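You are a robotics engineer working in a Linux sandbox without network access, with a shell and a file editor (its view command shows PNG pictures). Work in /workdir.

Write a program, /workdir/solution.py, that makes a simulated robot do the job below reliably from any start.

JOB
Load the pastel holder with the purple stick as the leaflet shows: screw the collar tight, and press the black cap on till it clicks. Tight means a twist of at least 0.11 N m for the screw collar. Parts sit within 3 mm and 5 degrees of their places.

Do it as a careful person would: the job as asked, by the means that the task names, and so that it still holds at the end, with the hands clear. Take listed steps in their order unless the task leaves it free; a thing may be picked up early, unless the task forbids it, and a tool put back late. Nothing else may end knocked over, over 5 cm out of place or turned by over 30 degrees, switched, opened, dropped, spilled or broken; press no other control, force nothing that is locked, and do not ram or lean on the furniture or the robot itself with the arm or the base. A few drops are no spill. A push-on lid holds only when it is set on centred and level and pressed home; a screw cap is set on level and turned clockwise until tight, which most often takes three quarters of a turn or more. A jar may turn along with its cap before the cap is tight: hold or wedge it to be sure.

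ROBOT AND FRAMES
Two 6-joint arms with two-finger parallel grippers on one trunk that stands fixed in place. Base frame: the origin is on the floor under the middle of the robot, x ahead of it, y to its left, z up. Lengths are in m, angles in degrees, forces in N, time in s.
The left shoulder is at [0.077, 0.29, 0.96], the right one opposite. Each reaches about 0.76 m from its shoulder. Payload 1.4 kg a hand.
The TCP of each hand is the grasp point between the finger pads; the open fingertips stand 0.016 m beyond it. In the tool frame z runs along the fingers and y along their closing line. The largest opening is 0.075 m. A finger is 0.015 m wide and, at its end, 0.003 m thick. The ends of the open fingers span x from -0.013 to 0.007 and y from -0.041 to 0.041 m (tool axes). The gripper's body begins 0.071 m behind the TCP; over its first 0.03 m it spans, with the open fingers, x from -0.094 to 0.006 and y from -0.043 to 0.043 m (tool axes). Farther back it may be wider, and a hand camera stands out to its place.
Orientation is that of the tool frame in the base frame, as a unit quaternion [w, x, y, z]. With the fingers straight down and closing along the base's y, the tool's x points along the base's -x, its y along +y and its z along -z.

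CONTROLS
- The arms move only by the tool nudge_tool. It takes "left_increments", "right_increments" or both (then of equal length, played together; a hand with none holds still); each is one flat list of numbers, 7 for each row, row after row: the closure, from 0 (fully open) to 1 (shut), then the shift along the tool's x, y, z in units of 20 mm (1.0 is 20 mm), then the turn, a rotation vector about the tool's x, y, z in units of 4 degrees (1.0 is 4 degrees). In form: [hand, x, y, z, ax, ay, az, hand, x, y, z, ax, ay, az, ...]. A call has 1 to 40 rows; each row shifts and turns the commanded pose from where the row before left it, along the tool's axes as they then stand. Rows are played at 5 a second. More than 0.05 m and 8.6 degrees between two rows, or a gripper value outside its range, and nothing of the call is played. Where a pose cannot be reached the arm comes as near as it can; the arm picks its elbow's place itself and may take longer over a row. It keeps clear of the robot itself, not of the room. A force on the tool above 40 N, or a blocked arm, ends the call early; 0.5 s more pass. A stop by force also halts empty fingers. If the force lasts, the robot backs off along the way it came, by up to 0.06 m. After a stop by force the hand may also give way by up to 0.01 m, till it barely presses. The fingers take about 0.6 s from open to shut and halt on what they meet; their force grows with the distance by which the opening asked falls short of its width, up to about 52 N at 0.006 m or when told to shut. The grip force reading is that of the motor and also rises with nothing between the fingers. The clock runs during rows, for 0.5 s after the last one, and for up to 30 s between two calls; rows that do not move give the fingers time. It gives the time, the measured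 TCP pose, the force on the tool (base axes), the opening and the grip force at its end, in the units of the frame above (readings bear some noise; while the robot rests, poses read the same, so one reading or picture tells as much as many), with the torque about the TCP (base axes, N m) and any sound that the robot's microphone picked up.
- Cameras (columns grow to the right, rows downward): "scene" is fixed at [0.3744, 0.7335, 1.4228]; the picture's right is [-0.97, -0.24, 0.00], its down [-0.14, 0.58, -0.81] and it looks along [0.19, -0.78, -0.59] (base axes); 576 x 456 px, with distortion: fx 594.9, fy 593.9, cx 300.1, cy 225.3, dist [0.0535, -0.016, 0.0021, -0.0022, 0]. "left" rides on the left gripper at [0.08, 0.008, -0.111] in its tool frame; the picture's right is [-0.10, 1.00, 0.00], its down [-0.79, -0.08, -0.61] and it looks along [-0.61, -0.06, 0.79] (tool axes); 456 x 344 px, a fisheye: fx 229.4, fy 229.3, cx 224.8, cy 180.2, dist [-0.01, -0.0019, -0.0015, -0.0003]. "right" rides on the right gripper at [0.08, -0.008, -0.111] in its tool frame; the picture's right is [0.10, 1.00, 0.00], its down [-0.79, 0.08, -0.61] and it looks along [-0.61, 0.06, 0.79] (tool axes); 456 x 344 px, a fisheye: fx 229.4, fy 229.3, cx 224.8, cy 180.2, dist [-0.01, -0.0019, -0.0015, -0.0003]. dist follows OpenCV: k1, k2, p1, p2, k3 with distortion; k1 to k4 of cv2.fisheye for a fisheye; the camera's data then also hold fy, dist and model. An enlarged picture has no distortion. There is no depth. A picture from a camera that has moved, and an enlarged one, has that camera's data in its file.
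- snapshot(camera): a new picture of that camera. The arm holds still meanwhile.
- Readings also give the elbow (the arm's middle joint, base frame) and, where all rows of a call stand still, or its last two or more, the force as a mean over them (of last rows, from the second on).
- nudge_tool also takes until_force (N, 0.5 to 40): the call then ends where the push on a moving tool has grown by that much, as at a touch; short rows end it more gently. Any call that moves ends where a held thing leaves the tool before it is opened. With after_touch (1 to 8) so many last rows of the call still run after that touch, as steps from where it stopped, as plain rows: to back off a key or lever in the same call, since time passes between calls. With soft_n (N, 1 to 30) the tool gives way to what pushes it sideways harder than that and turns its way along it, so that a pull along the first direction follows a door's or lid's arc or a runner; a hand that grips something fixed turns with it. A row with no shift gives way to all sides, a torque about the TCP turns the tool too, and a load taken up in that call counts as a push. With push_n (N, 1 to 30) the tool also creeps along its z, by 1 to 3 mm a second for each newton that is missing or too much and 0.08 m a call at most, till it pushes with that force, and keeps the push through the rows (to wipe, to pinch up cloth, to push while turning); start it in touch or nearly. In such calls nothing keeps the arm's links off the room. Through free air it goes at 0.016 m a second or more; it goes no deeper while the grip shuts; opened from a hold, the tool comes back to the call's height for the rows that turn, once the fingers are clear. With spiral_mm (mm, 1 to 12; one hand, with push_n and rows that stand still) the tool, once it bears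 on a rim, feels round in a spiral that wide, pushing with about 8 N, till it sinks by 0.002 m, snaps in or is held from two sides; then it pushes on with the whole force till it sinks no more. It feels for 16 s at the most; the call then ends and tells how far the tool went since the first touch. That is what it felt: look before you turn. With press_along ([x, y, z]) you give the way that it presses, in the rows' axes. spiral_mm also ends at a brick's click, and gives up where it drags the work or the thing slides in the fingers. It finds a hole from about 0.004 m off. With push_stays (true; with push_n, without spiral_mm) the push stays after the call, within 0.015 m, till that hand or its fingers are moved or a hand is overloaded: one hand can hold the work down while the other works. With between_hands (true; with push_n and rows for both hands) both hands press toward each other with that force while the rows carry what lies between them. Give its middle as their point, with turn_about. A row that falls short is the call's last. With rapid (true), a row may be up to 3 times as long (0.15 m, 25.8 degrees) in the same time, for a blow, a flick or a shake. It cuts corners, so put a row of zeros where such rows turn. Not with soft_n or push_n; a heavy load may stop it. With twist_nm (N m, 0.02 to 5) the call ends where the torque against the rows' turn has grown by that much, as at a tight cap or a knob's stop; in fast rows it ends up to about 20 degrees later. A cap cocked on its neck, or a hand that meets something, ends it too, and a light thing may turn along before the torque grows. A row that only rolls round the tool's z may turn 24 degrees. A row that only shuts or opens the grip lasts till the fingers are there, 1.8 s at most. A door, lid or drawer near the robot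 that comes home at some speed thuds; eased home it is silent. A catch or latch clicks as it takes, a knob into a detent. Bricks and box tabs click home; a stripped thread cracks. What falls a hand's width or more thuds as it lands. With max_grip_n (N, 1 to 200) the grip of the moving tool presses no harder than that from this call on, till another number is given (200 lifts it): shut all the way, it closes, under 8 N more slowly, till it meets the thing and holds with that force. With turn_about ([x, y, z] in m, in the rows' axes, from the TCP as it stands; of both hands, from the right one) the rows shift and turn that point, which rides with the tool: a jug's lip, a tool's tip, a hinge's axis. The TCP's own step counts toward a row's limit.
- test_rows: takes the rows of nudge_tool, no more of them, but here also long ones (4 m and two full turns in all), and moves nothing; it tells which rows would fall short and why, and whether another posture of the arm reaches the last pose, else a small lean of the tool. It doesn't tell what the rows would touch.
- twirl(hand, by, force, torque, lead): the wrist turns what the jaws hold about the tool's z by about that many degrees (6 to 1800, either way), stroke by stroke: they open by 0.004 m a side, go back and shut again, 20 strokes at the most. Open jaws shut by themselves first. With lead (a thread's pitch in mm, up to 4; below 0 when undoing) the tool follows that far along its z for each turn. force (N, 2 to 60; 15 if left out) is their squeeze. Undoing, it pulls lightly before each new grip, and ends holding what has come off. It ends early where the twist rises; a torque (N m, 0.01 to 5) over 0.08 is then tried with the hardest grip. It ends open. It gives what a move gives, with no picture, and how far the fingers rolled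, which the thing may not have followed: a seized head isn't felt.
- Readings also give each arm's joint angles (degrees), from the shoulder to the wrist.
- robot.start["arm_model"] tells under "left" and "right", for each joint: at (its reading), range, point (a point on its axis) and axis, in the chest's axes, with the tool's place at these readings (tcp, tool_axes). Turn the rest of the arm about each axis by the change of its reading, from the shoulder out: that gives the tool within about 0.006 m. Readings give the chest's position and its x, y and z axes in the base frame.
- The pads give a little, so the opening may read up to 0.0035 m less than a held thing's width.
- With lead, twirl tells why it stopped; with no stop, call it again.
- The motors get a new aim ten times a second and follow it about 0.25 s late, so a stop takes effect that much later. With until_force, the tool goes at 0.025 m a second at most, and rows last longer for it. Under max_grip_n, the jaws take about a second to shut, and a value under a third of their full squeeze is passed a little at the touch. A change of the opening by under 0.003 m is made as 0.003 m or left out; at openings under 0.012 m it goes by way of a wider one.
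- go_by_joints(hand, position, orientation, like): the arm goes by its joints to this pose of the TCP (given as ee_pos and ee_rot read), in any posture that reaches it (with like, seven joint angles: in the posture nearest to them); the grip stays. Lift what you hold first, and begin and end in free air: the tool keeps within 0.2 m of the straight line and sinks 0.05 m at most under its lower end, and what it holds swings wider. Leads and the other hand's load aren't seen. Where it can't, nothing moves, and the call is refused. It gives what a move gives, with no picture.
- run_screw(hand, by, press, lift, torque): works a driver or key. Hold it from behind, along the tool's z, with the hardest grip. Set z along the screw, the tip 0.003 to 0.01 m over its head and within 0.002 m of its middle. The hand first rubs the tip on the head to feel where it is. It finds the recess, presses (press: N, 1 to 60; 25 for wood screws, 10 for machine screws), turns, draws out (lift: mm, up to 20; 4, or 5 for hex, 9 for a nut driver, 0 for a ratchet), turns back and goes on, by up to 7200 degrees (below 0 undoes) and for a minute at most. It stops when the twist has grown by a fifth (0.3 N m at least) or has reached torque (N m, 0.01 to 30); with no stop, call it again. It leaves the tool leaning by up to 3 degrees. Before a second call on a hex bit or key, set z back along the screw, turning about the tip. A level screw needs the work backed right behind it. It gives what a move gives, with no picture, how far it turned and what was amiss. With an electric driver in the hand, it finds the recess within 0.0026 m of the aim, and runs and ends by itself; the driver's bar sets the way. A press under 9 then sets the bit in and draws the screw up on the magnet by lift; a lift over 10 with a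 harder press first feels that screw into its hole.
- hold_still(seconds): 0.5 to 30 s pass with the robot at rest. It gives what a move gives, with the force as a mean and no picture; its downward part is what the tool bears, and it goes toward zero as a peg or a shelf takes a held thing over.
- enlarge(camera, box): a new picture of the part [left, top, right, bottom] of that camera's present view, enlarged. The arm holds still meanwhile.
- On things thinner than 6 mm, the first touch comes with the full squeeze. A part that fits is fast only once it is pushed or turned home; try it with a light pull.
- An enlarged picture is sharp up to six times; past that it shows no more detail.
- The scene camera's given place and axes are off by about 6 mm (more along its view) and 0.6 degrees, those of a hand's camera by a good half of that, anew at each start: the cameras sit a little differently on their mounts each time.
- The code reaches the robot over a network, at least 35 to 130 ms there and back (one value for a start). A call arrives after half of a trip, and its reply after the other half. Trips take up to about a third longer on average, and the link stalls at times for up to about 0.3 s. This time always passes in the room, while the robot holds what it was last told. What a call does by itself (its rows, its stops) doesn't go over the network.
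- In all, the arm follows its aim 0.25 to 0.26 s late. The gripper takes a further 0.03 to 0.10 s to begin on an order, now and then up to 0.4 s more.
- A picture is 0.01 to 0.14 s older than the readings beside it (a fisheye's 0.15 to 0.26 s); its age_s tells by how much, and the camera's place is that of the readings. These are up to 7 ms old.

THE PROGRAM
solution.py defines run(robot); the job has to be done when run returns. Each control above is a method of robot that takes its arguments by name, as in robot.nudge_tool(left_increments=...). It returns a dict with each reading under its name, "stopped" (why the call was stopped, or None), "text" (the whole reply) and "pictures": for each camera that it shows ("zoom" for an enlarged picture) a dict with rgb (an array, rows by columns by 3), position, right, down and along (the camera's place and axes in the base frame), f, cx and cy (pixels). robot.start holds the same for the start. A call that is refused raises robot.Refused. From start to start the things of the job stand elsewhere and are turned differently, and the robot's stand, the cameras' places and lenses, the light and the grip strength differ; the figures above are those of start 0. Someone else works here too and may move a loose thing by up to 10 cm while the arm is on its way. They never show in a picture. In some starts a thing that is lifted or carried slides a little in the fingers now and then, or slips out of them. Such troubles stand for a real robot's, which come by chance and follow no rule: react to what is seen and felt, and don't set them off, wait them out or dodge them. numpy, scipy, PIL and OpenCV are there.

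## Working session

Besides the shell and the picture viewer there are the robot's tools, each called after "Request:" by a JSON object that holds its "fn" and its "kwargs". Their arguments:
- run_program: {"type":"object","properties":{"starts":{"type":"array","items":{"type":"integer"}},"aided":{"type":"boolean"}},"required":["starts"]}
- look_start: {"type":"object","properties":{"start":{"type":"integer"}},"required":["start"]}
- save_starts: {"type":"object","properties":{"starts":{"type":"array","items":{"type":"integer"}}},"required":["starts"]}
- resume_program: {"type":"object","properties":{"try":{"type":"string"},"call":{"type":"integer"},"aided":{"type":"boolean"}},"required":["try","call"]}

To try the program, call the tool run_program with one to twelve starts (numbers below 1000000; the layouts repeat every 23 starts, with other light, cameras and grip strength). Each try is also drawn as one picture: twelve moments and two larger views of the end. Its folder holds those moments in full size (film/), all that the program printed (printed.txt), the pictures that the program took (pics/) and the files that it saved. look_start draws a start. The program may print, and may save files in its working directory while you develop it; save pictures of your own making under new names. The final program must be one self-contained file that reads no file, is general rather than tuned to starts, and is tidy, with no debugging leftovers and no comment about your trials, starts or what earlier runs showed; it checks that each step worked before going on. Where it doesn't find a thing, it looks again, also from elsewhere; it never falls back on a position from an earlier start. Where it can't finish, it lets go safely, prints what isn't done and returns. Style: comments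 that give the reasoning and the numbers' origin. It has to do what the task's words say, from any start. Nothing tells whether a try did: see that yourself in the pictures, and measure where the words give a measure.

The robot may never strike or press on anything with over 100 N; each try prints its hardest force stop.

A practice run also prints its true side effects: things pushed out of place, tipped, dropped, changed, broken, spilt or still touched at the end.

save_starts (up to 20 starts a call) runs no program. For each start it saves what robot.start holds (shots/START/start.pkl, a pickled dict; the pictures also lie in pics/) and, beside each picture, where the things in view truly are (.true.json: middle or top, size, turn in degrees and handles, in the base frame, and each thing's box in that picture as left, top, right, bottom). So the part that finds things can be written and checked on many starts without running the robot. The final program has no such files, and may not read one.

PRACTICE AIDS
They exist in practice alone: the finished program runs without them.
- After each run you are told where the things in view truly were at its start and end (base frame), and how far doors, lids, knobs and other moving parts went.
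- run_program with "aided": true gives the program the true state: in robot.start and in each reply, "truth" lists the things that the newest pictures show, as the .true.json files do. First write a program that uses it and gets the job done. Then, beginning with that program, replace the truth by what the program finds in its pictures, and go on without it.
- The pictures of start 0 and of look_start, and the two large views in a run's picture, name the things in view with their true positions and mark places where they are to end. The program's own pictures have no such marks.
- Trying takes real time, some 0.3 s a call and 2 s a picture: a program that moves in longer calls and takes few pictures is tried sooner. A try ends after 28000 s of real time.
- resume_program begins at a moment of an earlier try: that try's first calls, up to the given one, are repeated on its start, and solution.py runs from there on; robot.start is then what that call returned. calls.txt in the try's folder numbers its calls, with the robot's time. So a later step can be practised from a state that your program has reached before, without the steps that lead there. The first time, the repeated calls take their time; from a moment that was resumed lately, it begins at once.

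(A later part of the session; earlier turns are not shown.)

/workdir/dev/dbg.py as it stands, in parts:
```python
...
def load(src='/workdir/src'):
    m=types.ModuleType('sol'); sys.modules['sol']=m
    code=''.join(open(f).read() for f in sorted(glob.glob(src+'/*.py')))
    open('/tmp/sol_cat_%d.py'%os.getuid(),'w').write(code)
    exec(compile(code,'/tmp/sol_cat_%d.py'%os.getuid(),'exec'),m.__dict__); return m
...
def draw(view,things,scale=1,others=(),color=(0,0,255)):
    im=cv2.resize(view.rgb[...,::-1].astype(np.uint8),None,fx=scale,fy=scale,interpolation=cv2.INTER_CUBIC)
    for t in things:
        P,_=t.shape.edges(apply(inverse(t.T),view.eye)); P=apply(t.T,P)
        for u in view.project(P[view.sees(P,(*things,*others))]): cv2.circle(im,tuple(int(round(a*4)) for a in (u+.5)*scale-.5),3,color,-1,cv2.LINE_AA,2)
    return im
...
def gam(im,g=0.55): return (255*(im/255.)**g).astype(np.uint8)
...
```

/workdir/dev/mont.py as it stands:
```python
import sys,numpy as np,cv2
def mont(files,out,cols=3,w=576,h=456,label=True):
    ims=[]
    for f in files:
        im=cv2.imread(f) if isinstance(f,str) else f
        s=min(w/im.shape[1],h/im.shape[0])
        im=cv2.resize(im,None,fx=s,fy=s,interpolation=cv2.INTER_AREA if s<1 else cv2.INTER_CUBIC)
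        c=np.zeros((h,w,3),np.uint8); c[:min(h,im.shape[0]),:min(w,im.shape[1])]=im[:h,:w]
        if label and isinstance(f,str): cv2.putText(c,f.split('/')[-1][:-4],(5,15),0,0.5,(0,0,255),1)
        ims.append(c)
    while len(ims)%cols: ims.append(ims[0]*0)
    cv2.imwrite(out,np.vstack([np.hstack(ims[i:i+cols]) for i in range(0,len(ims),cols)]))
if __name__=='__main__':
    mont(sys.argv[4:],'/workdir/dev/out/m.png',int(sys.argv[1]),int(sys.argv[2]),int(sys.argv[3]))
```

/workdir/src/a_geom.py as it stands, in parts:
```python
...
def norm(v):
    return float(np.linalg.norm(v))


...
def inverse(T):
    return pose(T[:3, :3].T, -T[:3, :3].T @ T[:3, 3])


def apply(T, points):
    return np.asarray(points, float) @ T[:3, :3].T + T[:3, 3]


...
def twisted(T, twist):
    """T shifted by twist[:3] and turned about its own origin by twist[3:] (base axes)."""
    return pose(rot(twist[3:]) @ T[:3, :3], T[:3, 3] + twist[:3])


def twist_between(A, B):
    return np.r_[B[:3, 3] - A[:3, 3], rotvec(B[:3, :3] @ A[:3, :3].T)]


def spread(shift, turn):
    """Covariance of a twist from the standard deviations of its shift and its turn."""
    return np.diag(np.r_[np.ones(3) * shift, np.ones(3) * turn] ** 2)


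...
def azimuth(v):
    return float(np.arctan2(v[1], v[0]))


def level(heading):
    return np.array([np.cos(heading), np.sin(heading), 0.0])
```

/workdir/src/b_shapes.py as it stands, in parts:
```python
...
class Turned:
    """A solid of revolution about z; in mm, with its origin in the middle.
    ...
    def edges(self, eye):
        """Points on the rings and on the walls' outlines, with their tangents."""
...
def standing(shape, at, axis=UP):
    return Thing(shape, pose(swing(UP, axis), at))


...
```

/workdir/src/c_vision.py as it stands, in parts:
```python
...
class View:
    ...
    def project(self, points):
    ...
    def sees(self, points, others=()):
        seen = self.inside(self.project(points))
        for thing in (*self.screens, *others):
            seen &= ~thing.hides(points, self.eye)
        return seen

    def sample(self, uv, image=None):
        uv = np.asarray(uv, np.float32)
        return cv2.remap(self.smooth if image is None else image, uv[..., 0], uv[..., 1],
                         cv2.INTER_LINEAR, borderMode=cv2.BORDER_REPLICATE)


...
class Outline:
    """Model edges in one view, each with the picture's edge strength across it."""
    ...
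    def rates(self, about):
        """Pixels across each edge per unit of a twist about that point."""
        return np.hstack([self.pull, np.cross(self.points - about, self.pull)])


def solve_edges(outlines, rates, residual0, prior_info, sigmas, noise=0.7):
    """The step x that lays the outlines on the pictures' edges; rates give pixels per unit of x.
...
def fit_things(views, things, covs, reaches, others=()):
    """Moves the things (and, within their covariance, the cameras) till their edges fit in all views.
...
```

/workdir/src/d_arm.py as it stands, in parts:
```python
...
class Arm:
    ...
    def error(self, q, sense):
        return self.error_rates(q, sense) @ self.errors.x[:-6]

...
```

View /workdir/dev/out/m.png

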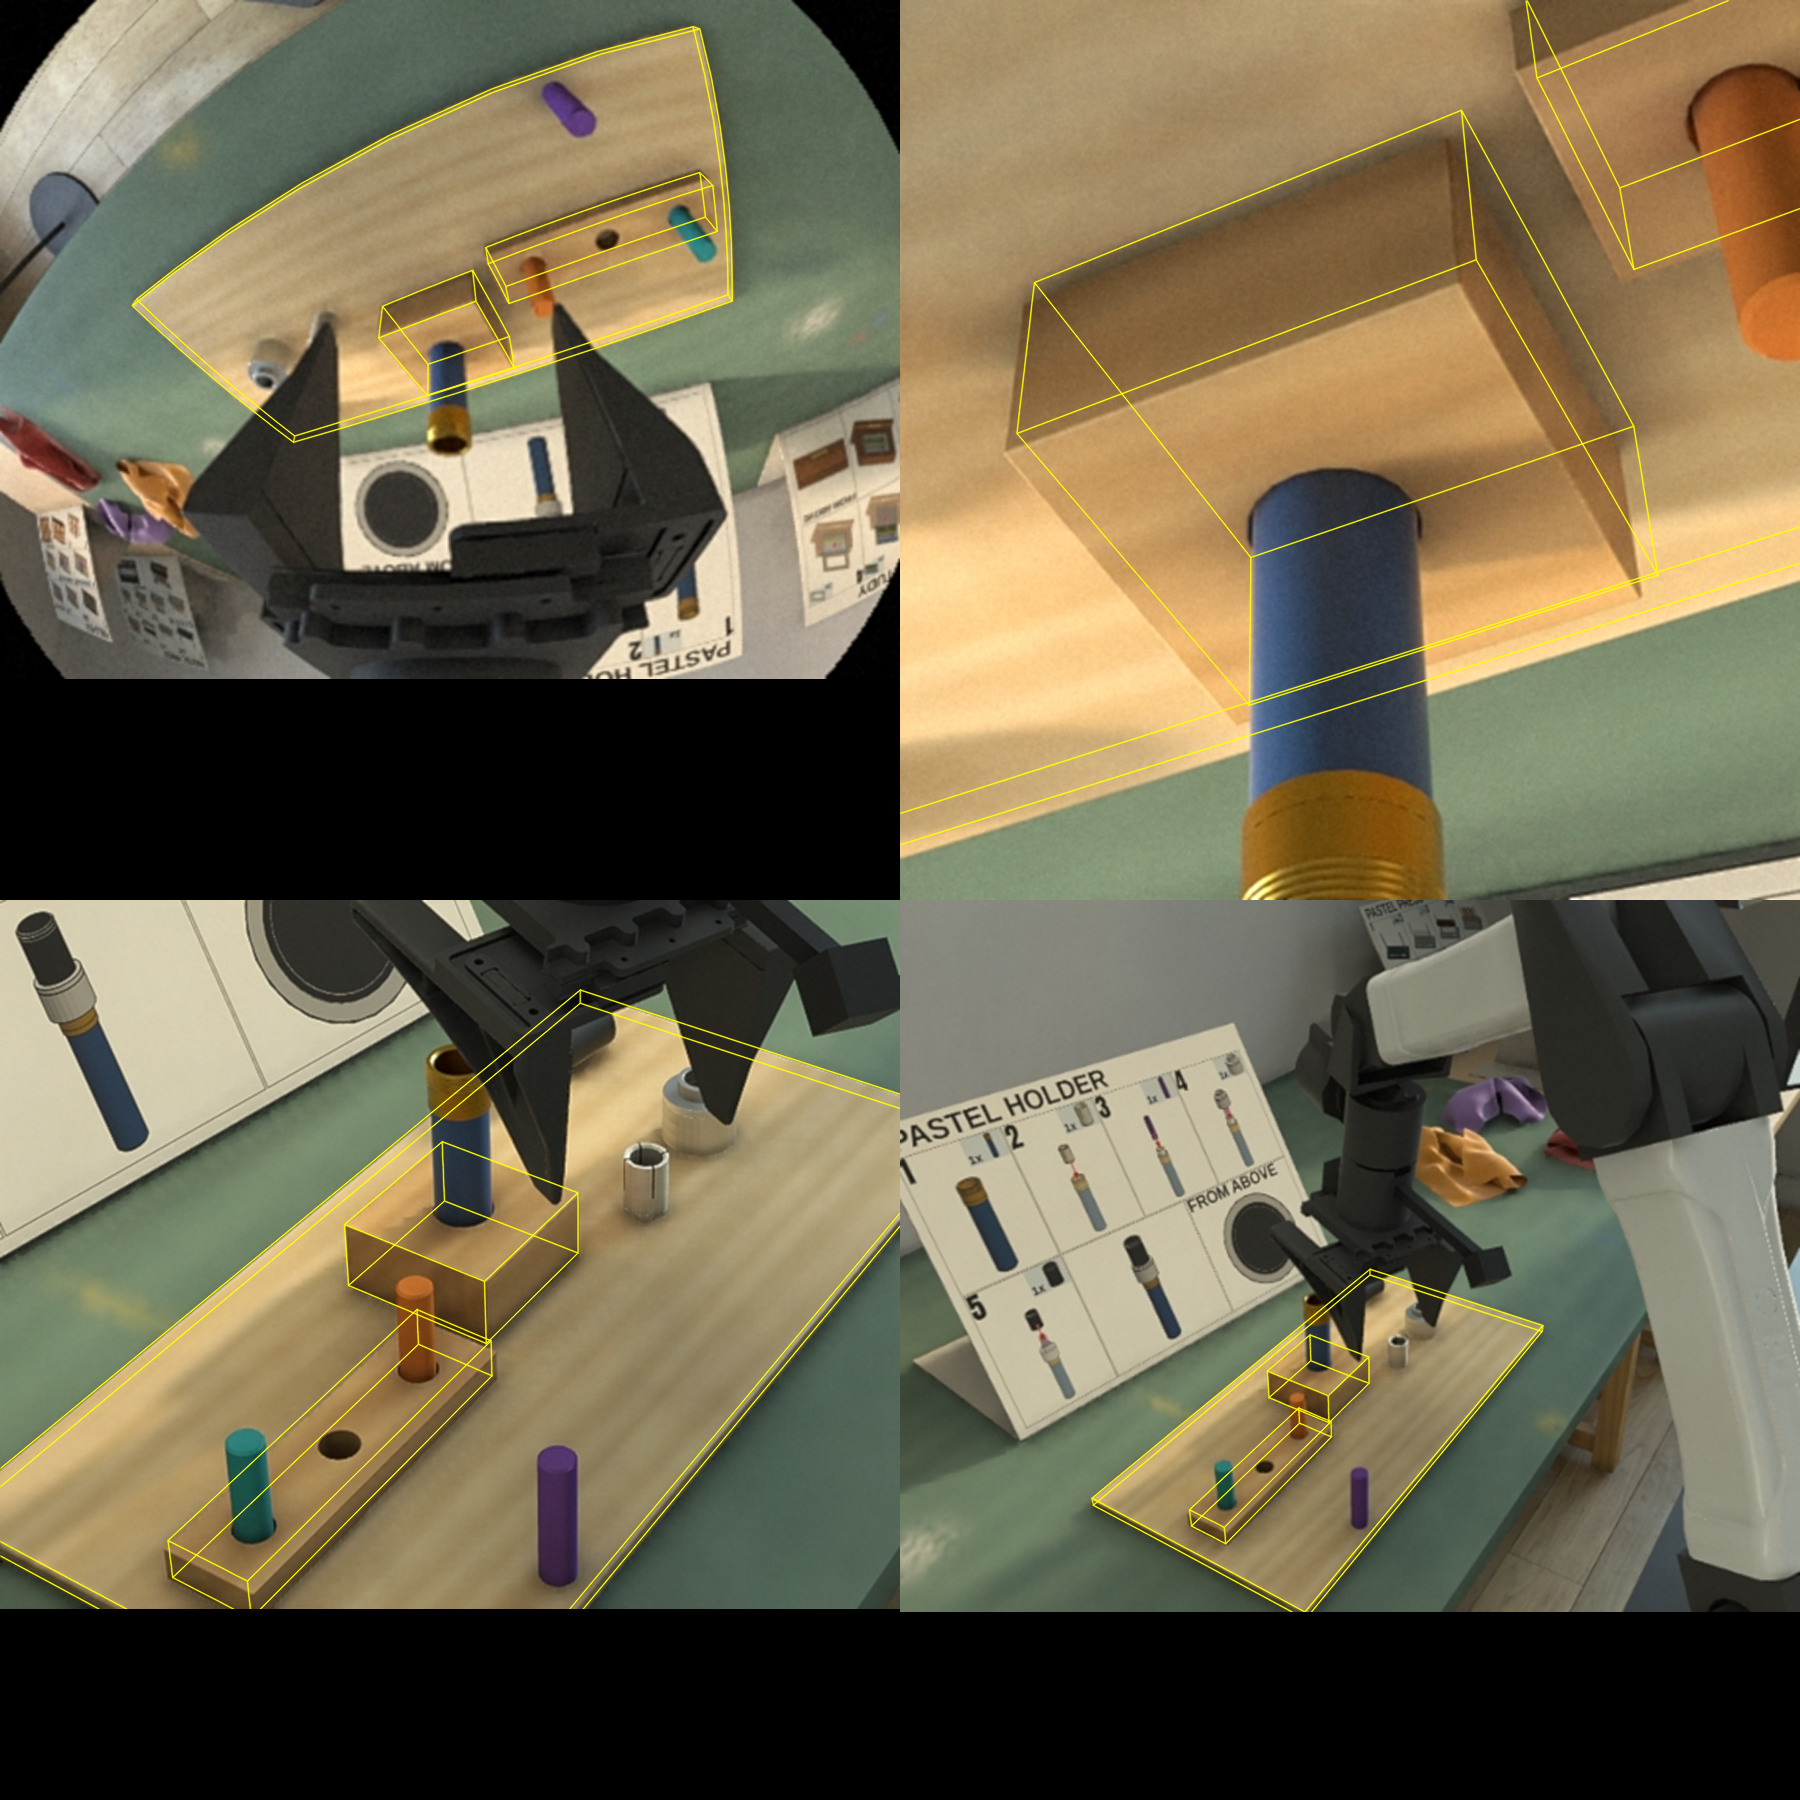

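```bash
cd /workdir && cat > dev/t13.py <<'EOF'
from dbg import *
np.set_printoptions(precision=2)
def off(v,z):
    # warp fisheye into zoom's frame (same pose), find shift
    h,w=z.rgb.shape[:2]; uu,vv=np.meshgrid(np.arange(w),np.arange(h))
    d=np.stack([(uu-z.centre[0])/z.focal[0],(vv-z.centre[1])/z.focal[1],np.ones_like(uu)],-1)@v.T[:3,:3].T+v.eye
    uv=v.project(d); W=v.sample(uv,v.rgb); mag=1/np.linalg.norm(uv[h//2,w//2+1]-uv[h//2,w//2])
    a=cv2.GaussianBlur(W.mean(2),(0,0),1); b=cv2.GaussianBlur(z.rgb.mean(2),(0,0),mag*0.7)
    M=np.eye(2,3,dtype=np.float32); cc,M=cv2.findTransformECC(a,b,M,cv2.MOTION_AFFINE)
    c=np.array([w/2,h/2]); print('mag %.1f'%mag,'shift fishpx',(M[:,:2]@c+M[:,2]-c)/mag,'scale',np.diag(M)*100-100,'given diff',twist_between(v.given,z.given)[:3]*1e3,'zc',z.centre,z.focal,'at',uv[h//2,w//2])
tr,t2,out=pickle.load(open('/workdir/runs/010_start3/views.pkl','rb'))
off(out[9][0],out[10][0]); off(out[0][0],out[1][0]); off(out[12][0],out[11][0])
tr,out=pickle.load(open('/workdir/runs/008_start8/views.pkl','rb'))
for n,v,z in out: off(v,z)
EOF
python3 dev/t13.py; cat runs/010_start3/pics/03[45]*.json
```

```text
mag 4.7 shift fishpx [-0.61  2.04] scale [-0.49  0.66] given diff [0.2 0.  0. ] zc [216.7 263.7] [1074.7 1074.7] at [227.21 172.59]
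mag 3.1 shift fishpx [0.5  0.54] scale [-0.09  0.11] given diff [0. 0. 0.] zc [336.7 169.3] [696.9 696.9] at [189.4  199.31]
mag 2.3 shift fishpx [0.14 0.18] scale [0.09 0.13] given diff [0. 0. 0.] zc [370.5  33. ] [1427. 1427.] at [264.19 309.55]
mag 5.8 shift fishpx [ 0.52 -0.56] scale [-2.9  -1.15] given diff [-0.1  0.  -0.3] zc [293.6  65.3] [1320.6 1320.6] at [213.47 208.28]
mag 5.8 shift fishpx [ 1.87 -0.76] scale [-0.3   0.37] given diff [ 0.2  0.1 -0.1] zc [281.7 381. ] [1325. 1325.] at [215.55 153.86]
mag 5.8 shift fishpx [-0.96 -1.76] scale [0.01 0.01] given diff [ 0.2  0.1 -0.1] zc [226.3 380.1] [1327.2 1327.2] at [225.09 154.04]
mag 5.8 shift fishpx [ 0.78 -0.42] scale [3.  0.2] given diff [ 0.1  0.1 -0.1] zc [275.2  89.7] [1327.2 1327.2] at [216.68 204.  ]
mag 5.8 shift fishpx [ 2.2  -1.83] scale [2.33 0.62] given diff [0.3 0.2 0. ] zc [244.9 427.7] [1316.1 1316.1] at [221.88 145.68]
mag 5.8 shift fishpx [ 0.32 -0.06] scale [1.24 0.04] given diff [-0.1 -0.1 -0.3] zc [226.6 433.4] [1316.1 1316.1] at [225.04 144.71]
mag 5.8 shift fishpx [ 0.69 -0.86] scale [1.01 1.52] given diff [ 0.2  0.  -0.2] zc [281.9  95.6] [1329.4 1329.4] at [215.54 202.95]
mag 5.8 shift fishpx [ 2.23 -0.24] scale [ 0.69 -2.31] given diff [ 0.4  0.  -0.2] zc [220.6 445.2] [1311.8 1311.8] at [226.08 142.59]
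mag 5.8 shift fishpx [ 0.18 -0.84] scale [-2.07  0.48] given diff [ 0.2  0.1 -0.1] zc [244.9 404. ] [1320.6 1320.6] at [221.88 149.83]
mag 5.8 shift fishpx [0.68 0.43] scale [ 0.41 -0.86] given diff [0. 0. 0.] zc [257.3 368.5] [1329.4 1329.4] at [219.76 156.06]
{"position": [0.3902, 0.2529, 0.9286], "right": [0.9944, 0.097, 0.0438], "down": [-0.0485, 0.0469, 0.9977], "along": [0.0947, -0.9942, 0.0514], "f": 773.2, "cx": 405.9, "cy": 173.0, "age_s": 0.207}
```

```bash
cd /workdir
cat > dev/t14.py <<'EOF'
from dbg import *
from mont import mont
tr,out=pickle.load(open('/workdir/runs/008_start8/views.pkl','rb'))
COLLET=Turned('collet',[(7.5,10,-12.5,14)],[(10,14)])
CAP=Turned('cap',[(11,14,-18,16.5)],[(14,-18)])
ims=[]
for name,shape,idx,a in (('collet',COLLET,[1,2],level(np.pi)),('screw collar',COLLAR,[4,5],UP),('holder cap',CAP,[6],level(-27*DEG)),('holder barrel',BARREL,[9],UP)):
    t=tr[name]
    for i in idx:
        v=out[i][2]; v.cov=spread(.01*MM,.001*DEG)
        th=standing(shape,np.array(t['centre']),a)
        for k in range(2): sh,cov=fit_things([v],[th],[spread(4*MM,3*DEG if t['tilt'] else 1*DEG)],[4*MM,3*MM,2*MM,1*MM,0.5*MM,0.3*MM])
        print(name,sh,(th.at-t['centre'])*1e3,th.axis*100)
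        # orthogonal grid overlay: profile at silhouettes
        e=apply(inverse(th.T),v.eye); az=azimuth(e)
        c=v.project(th.at if name!='holder barrel' else th.at+0.04*UP); s=2.6
        im=cv2.resize(gam(v.rgb[...,::-1],0.7),None,fx=s,fy=s,interpolation=cv2.INTER_CUBIC)
        def ring(r,h,col):
            aa=np.linspace(0,2*np.pi,60); P=apply(th.T,np.stack([r*np.cos(aa),r*np.sin(aa),h+0*aa],1)*MM)
            for u in v.project(P): cv2.circle(im,tuple(int(round(a*4)) for a in (u+.5)*s-.5),4,col,-1,cv2.LINE_AA,2)
        R={'collet':[(10,14),(8.7,14),(7.4,12.7),(10,-11),(10,-12.5),(8.5,-14)],'screw collar':[(17,-15.5),(17,7.5),(17,4),(10.5,7.5),(10.5,15.5),(8,15.5)],'holder cap':[(14,-18),(11,-18),(14,15),(14,16.5),(12.5,18)],'holder barrel':[(13,52.5),(11.7,52.5),(10.5,51.3),(13,32),(13,36)]}[name]
        for k,(r,h) in enumerate(R): ring(r,h,[(0,0,255),(0,255,0),(255,0,0)][k%3])
        c=np.clip(c*s,450,im.shape[0]-450).astype(int); ims.append(im[c[1]-450:c[1]+450,c[0]-450:c[0]+450])
mont(ims,'dev/out/m.png',3,660,660)
EOF
python3 dev/t14.py
```

```text
collet [0.8] [-2.1 -0.5 -2.1] [-99.9   4.1  -2.6]
collet [0.6] [ 10.2  -2.3 -10.9] [-99.4  -0.2 -11. ]
screw collar [0.4] [-3.  -1.3 -1. ] [  0.6   1.3 100. ]
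screw collar [0.5] [-0.3 -2.2 -0.8] [  2.6   0.4 100. ]
holder cap [0.7] [ 2.3  1.7 -5.9] [ 85.8 -51.2   3. ]
holder barrel [0.5] [0.1 3.  0.2] [ -1.1  -0.9 100. ]
```

View /workdir/dev/out/m.png

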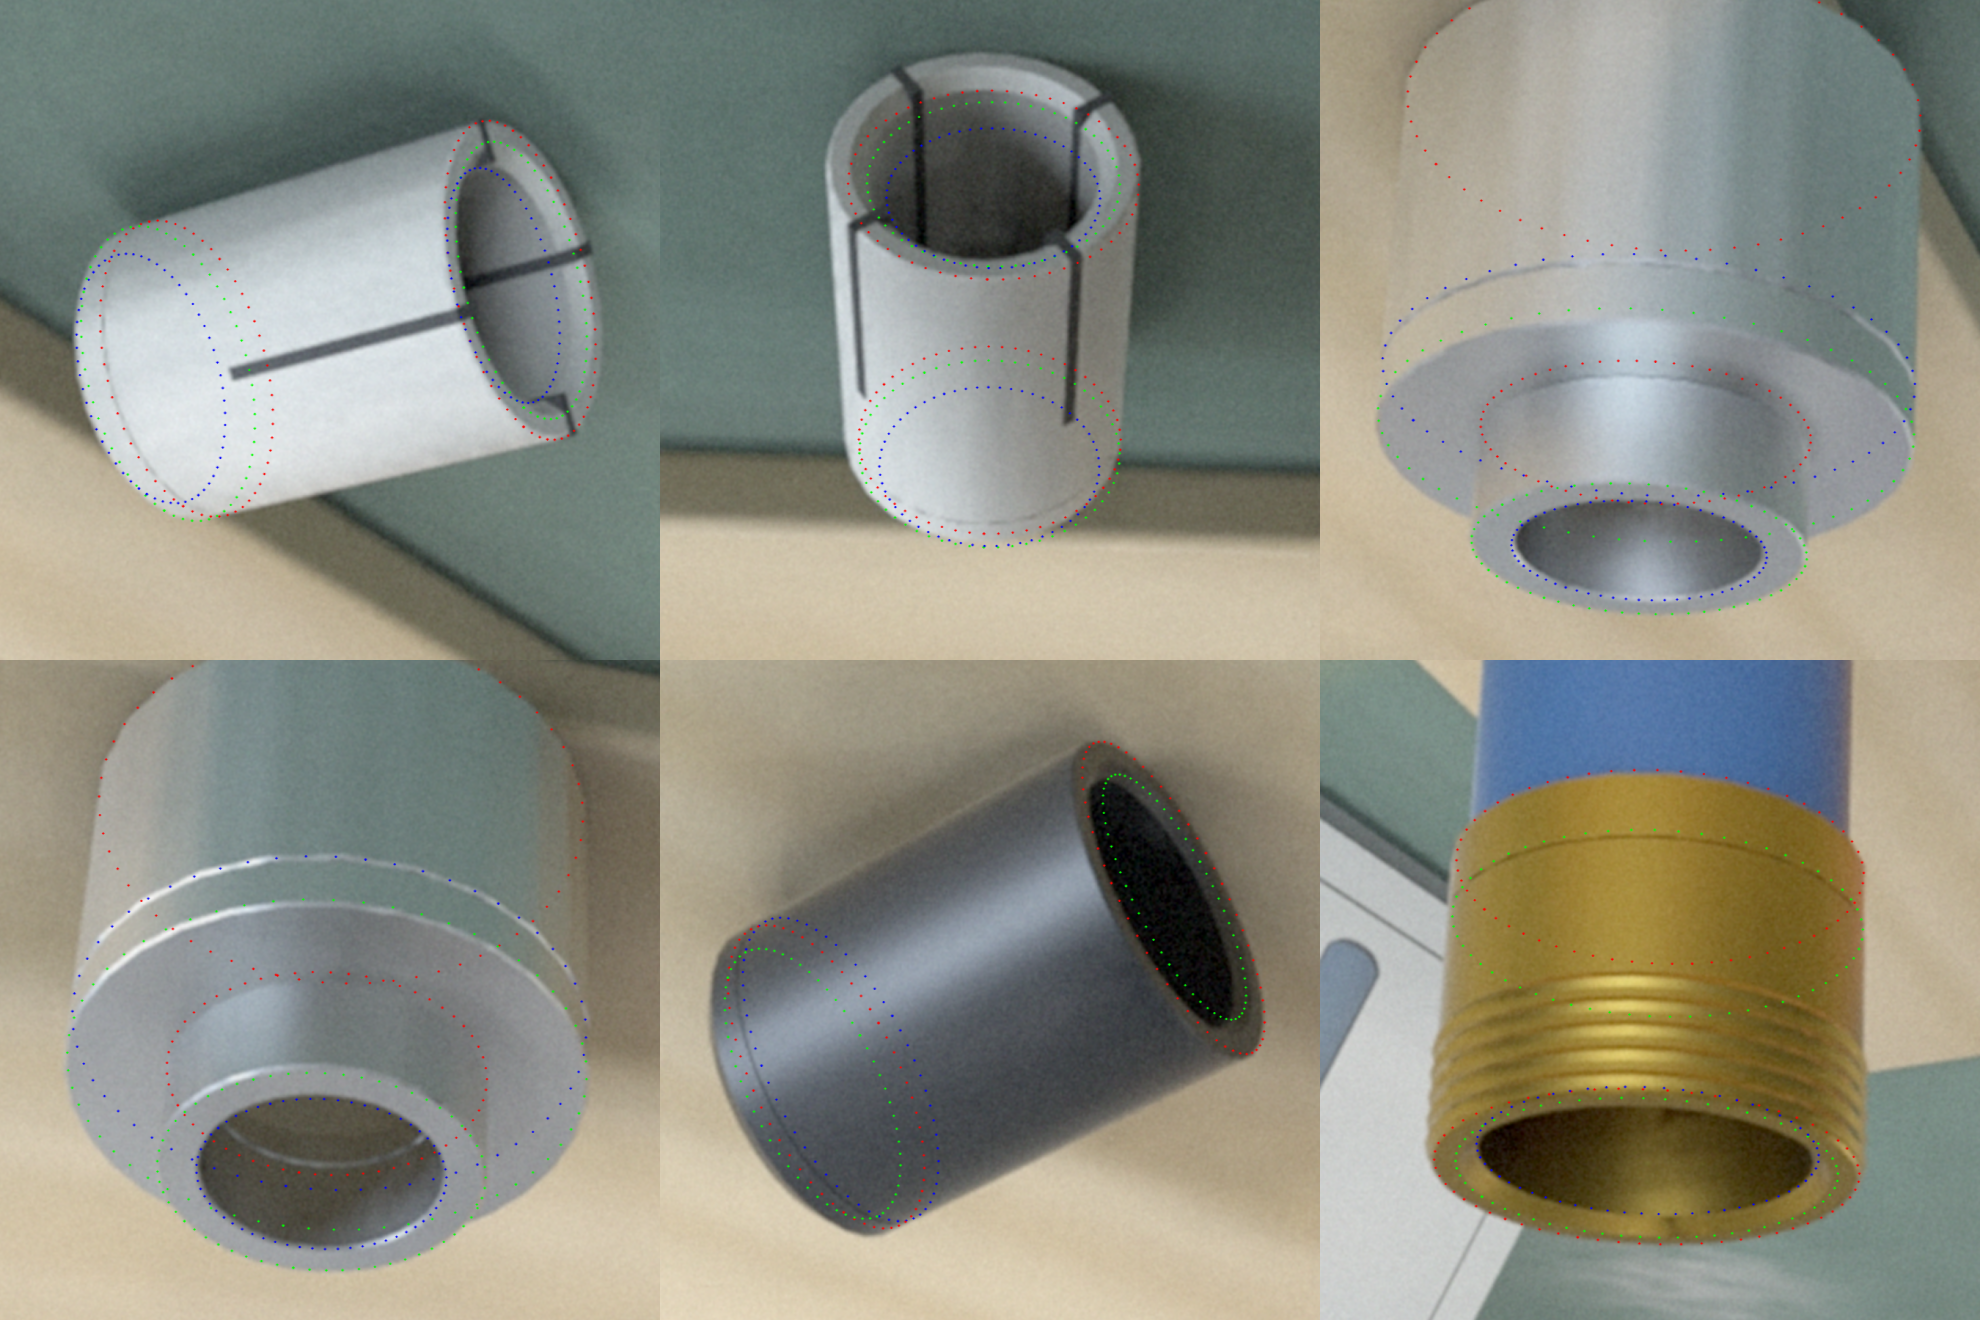

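```bash
cd /workdir && cat > dev/t15.py <<'EOF'
from dbg import *
from mont import mont
np.set_printoptions(precision=2)
def dimfit(views,things,make,p0,sd,reaches=(1,.7,.5,.4,.3,.3)):
    p=np.array(p0,float); n=len(p)
    for reach in reaches:
        outs=[];rates=[]
        for i,(v,th) in enumerate(zip(views,things)):
            th.shape=make(p); e=apply(inverse(th.T),v.eye)
            P,Tn=th.shape.edges(e); seen=v.sees(apply(th.T,P),[th])
            o=Outline(v,apply(th.T,P)[seen],(Tn@th.T[:3,:3].T)[seen],max(2,reach*MM*v.focal[0]/norm(th.at-v.eye)))
            J=np.zeros((seen.sum(),n+6*len(views))); J[:,n+6*i:n+6*i+6]=o.rates(th.at)
            for k in range(n):
                for eps in (1e-4,-1e-4):
                    P2,_=make(p+np.eye(n)[k]*eps).edges(e)
                    if P2.shape==P.shape: break
                J[:,k]=(((P2-P)/eps)[seen]@th.T[:3,:3].T*o.pull).sum(1)
            outs.append(o);rates.append(J)
        pi=np.linalg.inv(block_diag(np.diag(np.square(sd)),*[spread(3*MM,3*DEG)]*len(views)))
        x,info,w=solve_edges(outs,rates,np.r_[p-p0,np.zeros(6*len(views))],pi,np.geomspace(o.offsets[-1]/1.5,1.2,5),1.0)
        p+=x[:n]
        for i,th in enumerate(things): th.T=twisted(th.T,x[n+6*i:n+6*i+6])
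    print(p,np.sqrt(np.diag(np.linalg.inv(info+pi)))[:n],[round(a.mean(),2) for a in w]); 
    for th in things: th.shape=make(p)
if __name__=='__main__':
  tr,out=pickle.load(open('/workdir/runs/008_start8/views.pkl','rb'))
  ims=[]
  for name,make,p0,sd,idx,a in (
   ('collet',lambda p:Turned('c',[(p[1],10,p[3],p[2]),(p[0],10,p[2],14)],[(10,14),(p[0],14),(p[1],p[2]),(10,p[3]),(10,p[4])]),[9,7.5,12.5,-12.5,-11],[.5]*5,[0,1,2],level(np.pi)),
   ('screw collar',lambda p:Turned('c',[(13.5,17,-15.5,p[3]),(p[2],17,p[3],p[0]),(p[2],p[1],p[0],15.5)],[(17,-15.5),(17,p[0]),(p[1],p[0]),(p[1],15.5),(p[2],15.5),(17,p[3])]),[8.3,10.5,7.8,4.5],[.7]*4,[3,4,5],UP),
   ('holder cap',lambda p:Turned('c',[(p[0],14,p[1],p[2]),(12.3,14,-18,p[1])],[(14,-18),(p[0],p[1]),(14,p[2]),(14,p[3])]),[10.7,-16.7,16.7,15],[.5]*4,[6],level(-27*DEG)),
   ('holder barrel',lambda p:Turned('c',[(0,p[0],-52.5,p[1]),(0,13,p[1],44),(p[2],p[4],44,p[3]),(12,p[5],p[3],52.5)],[(p[5],52.5),(p[2],p[3]),(13,p[1])]),[12,32.2,10.5,51.3,13.2,13],[.3]*6,[9],UP)):
    t=tr[name]; vs=[out[i][2] for i in idx]; ths=[]
    for i,v in zip(idx,vs):
        v.centre=v.centre-0.5
        v.cov=spread(.01*MM,.001*DEG); th=standing(make(p0),np.array(t['centre'])+(np.array([0,0,-0.003]) if i==2 else 0),a); ths.append(th)
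        if i==2: th.T=twisted(th.T,np.r_[0,-.0015,0,0,0,0])
        for k in range(2): fit_things([v],[th],[spread(2*MM,2*DEG if t['tilt'] else 1*DEG)],[4*MM,3*MM,2*MM,1*MM,0.5*MM,0.3*MM])
    print(name); dimfit(vs,ths,make,p0,sd)
    ims+=[draw(v,[th],1.4) for v,th in zip(vs,ths)]
  mont(ims,'dev/out/m.png',3,640,640)
EOF
python3 dev/t15.py
```

```text
collet
[  8.56   7.49  12.94 -13.25 -11.37] [0.02 0.02 0.03 0.07 0.07] [np.float64(0.76), np.float64(0.69), np.float64(0.74)]
screw collar
[ 8.5  10.47  7.66  4.66] [0.02 0.02 0.02 0.04] [np.float64(0.61), np.float64(0.49), np.float64(0.57)]
holder cap
[ 10.91 -17.05  17.65  15.24] [0.06 0.06 0.09 0.09] [np.float64(0.7)]
holder barrel
[11.99 32.48 10.1  51.56 13.3  12.88] [0.03 0.07 0.05 0.04 0.04 0.05] [np.float64(0.76)]
```

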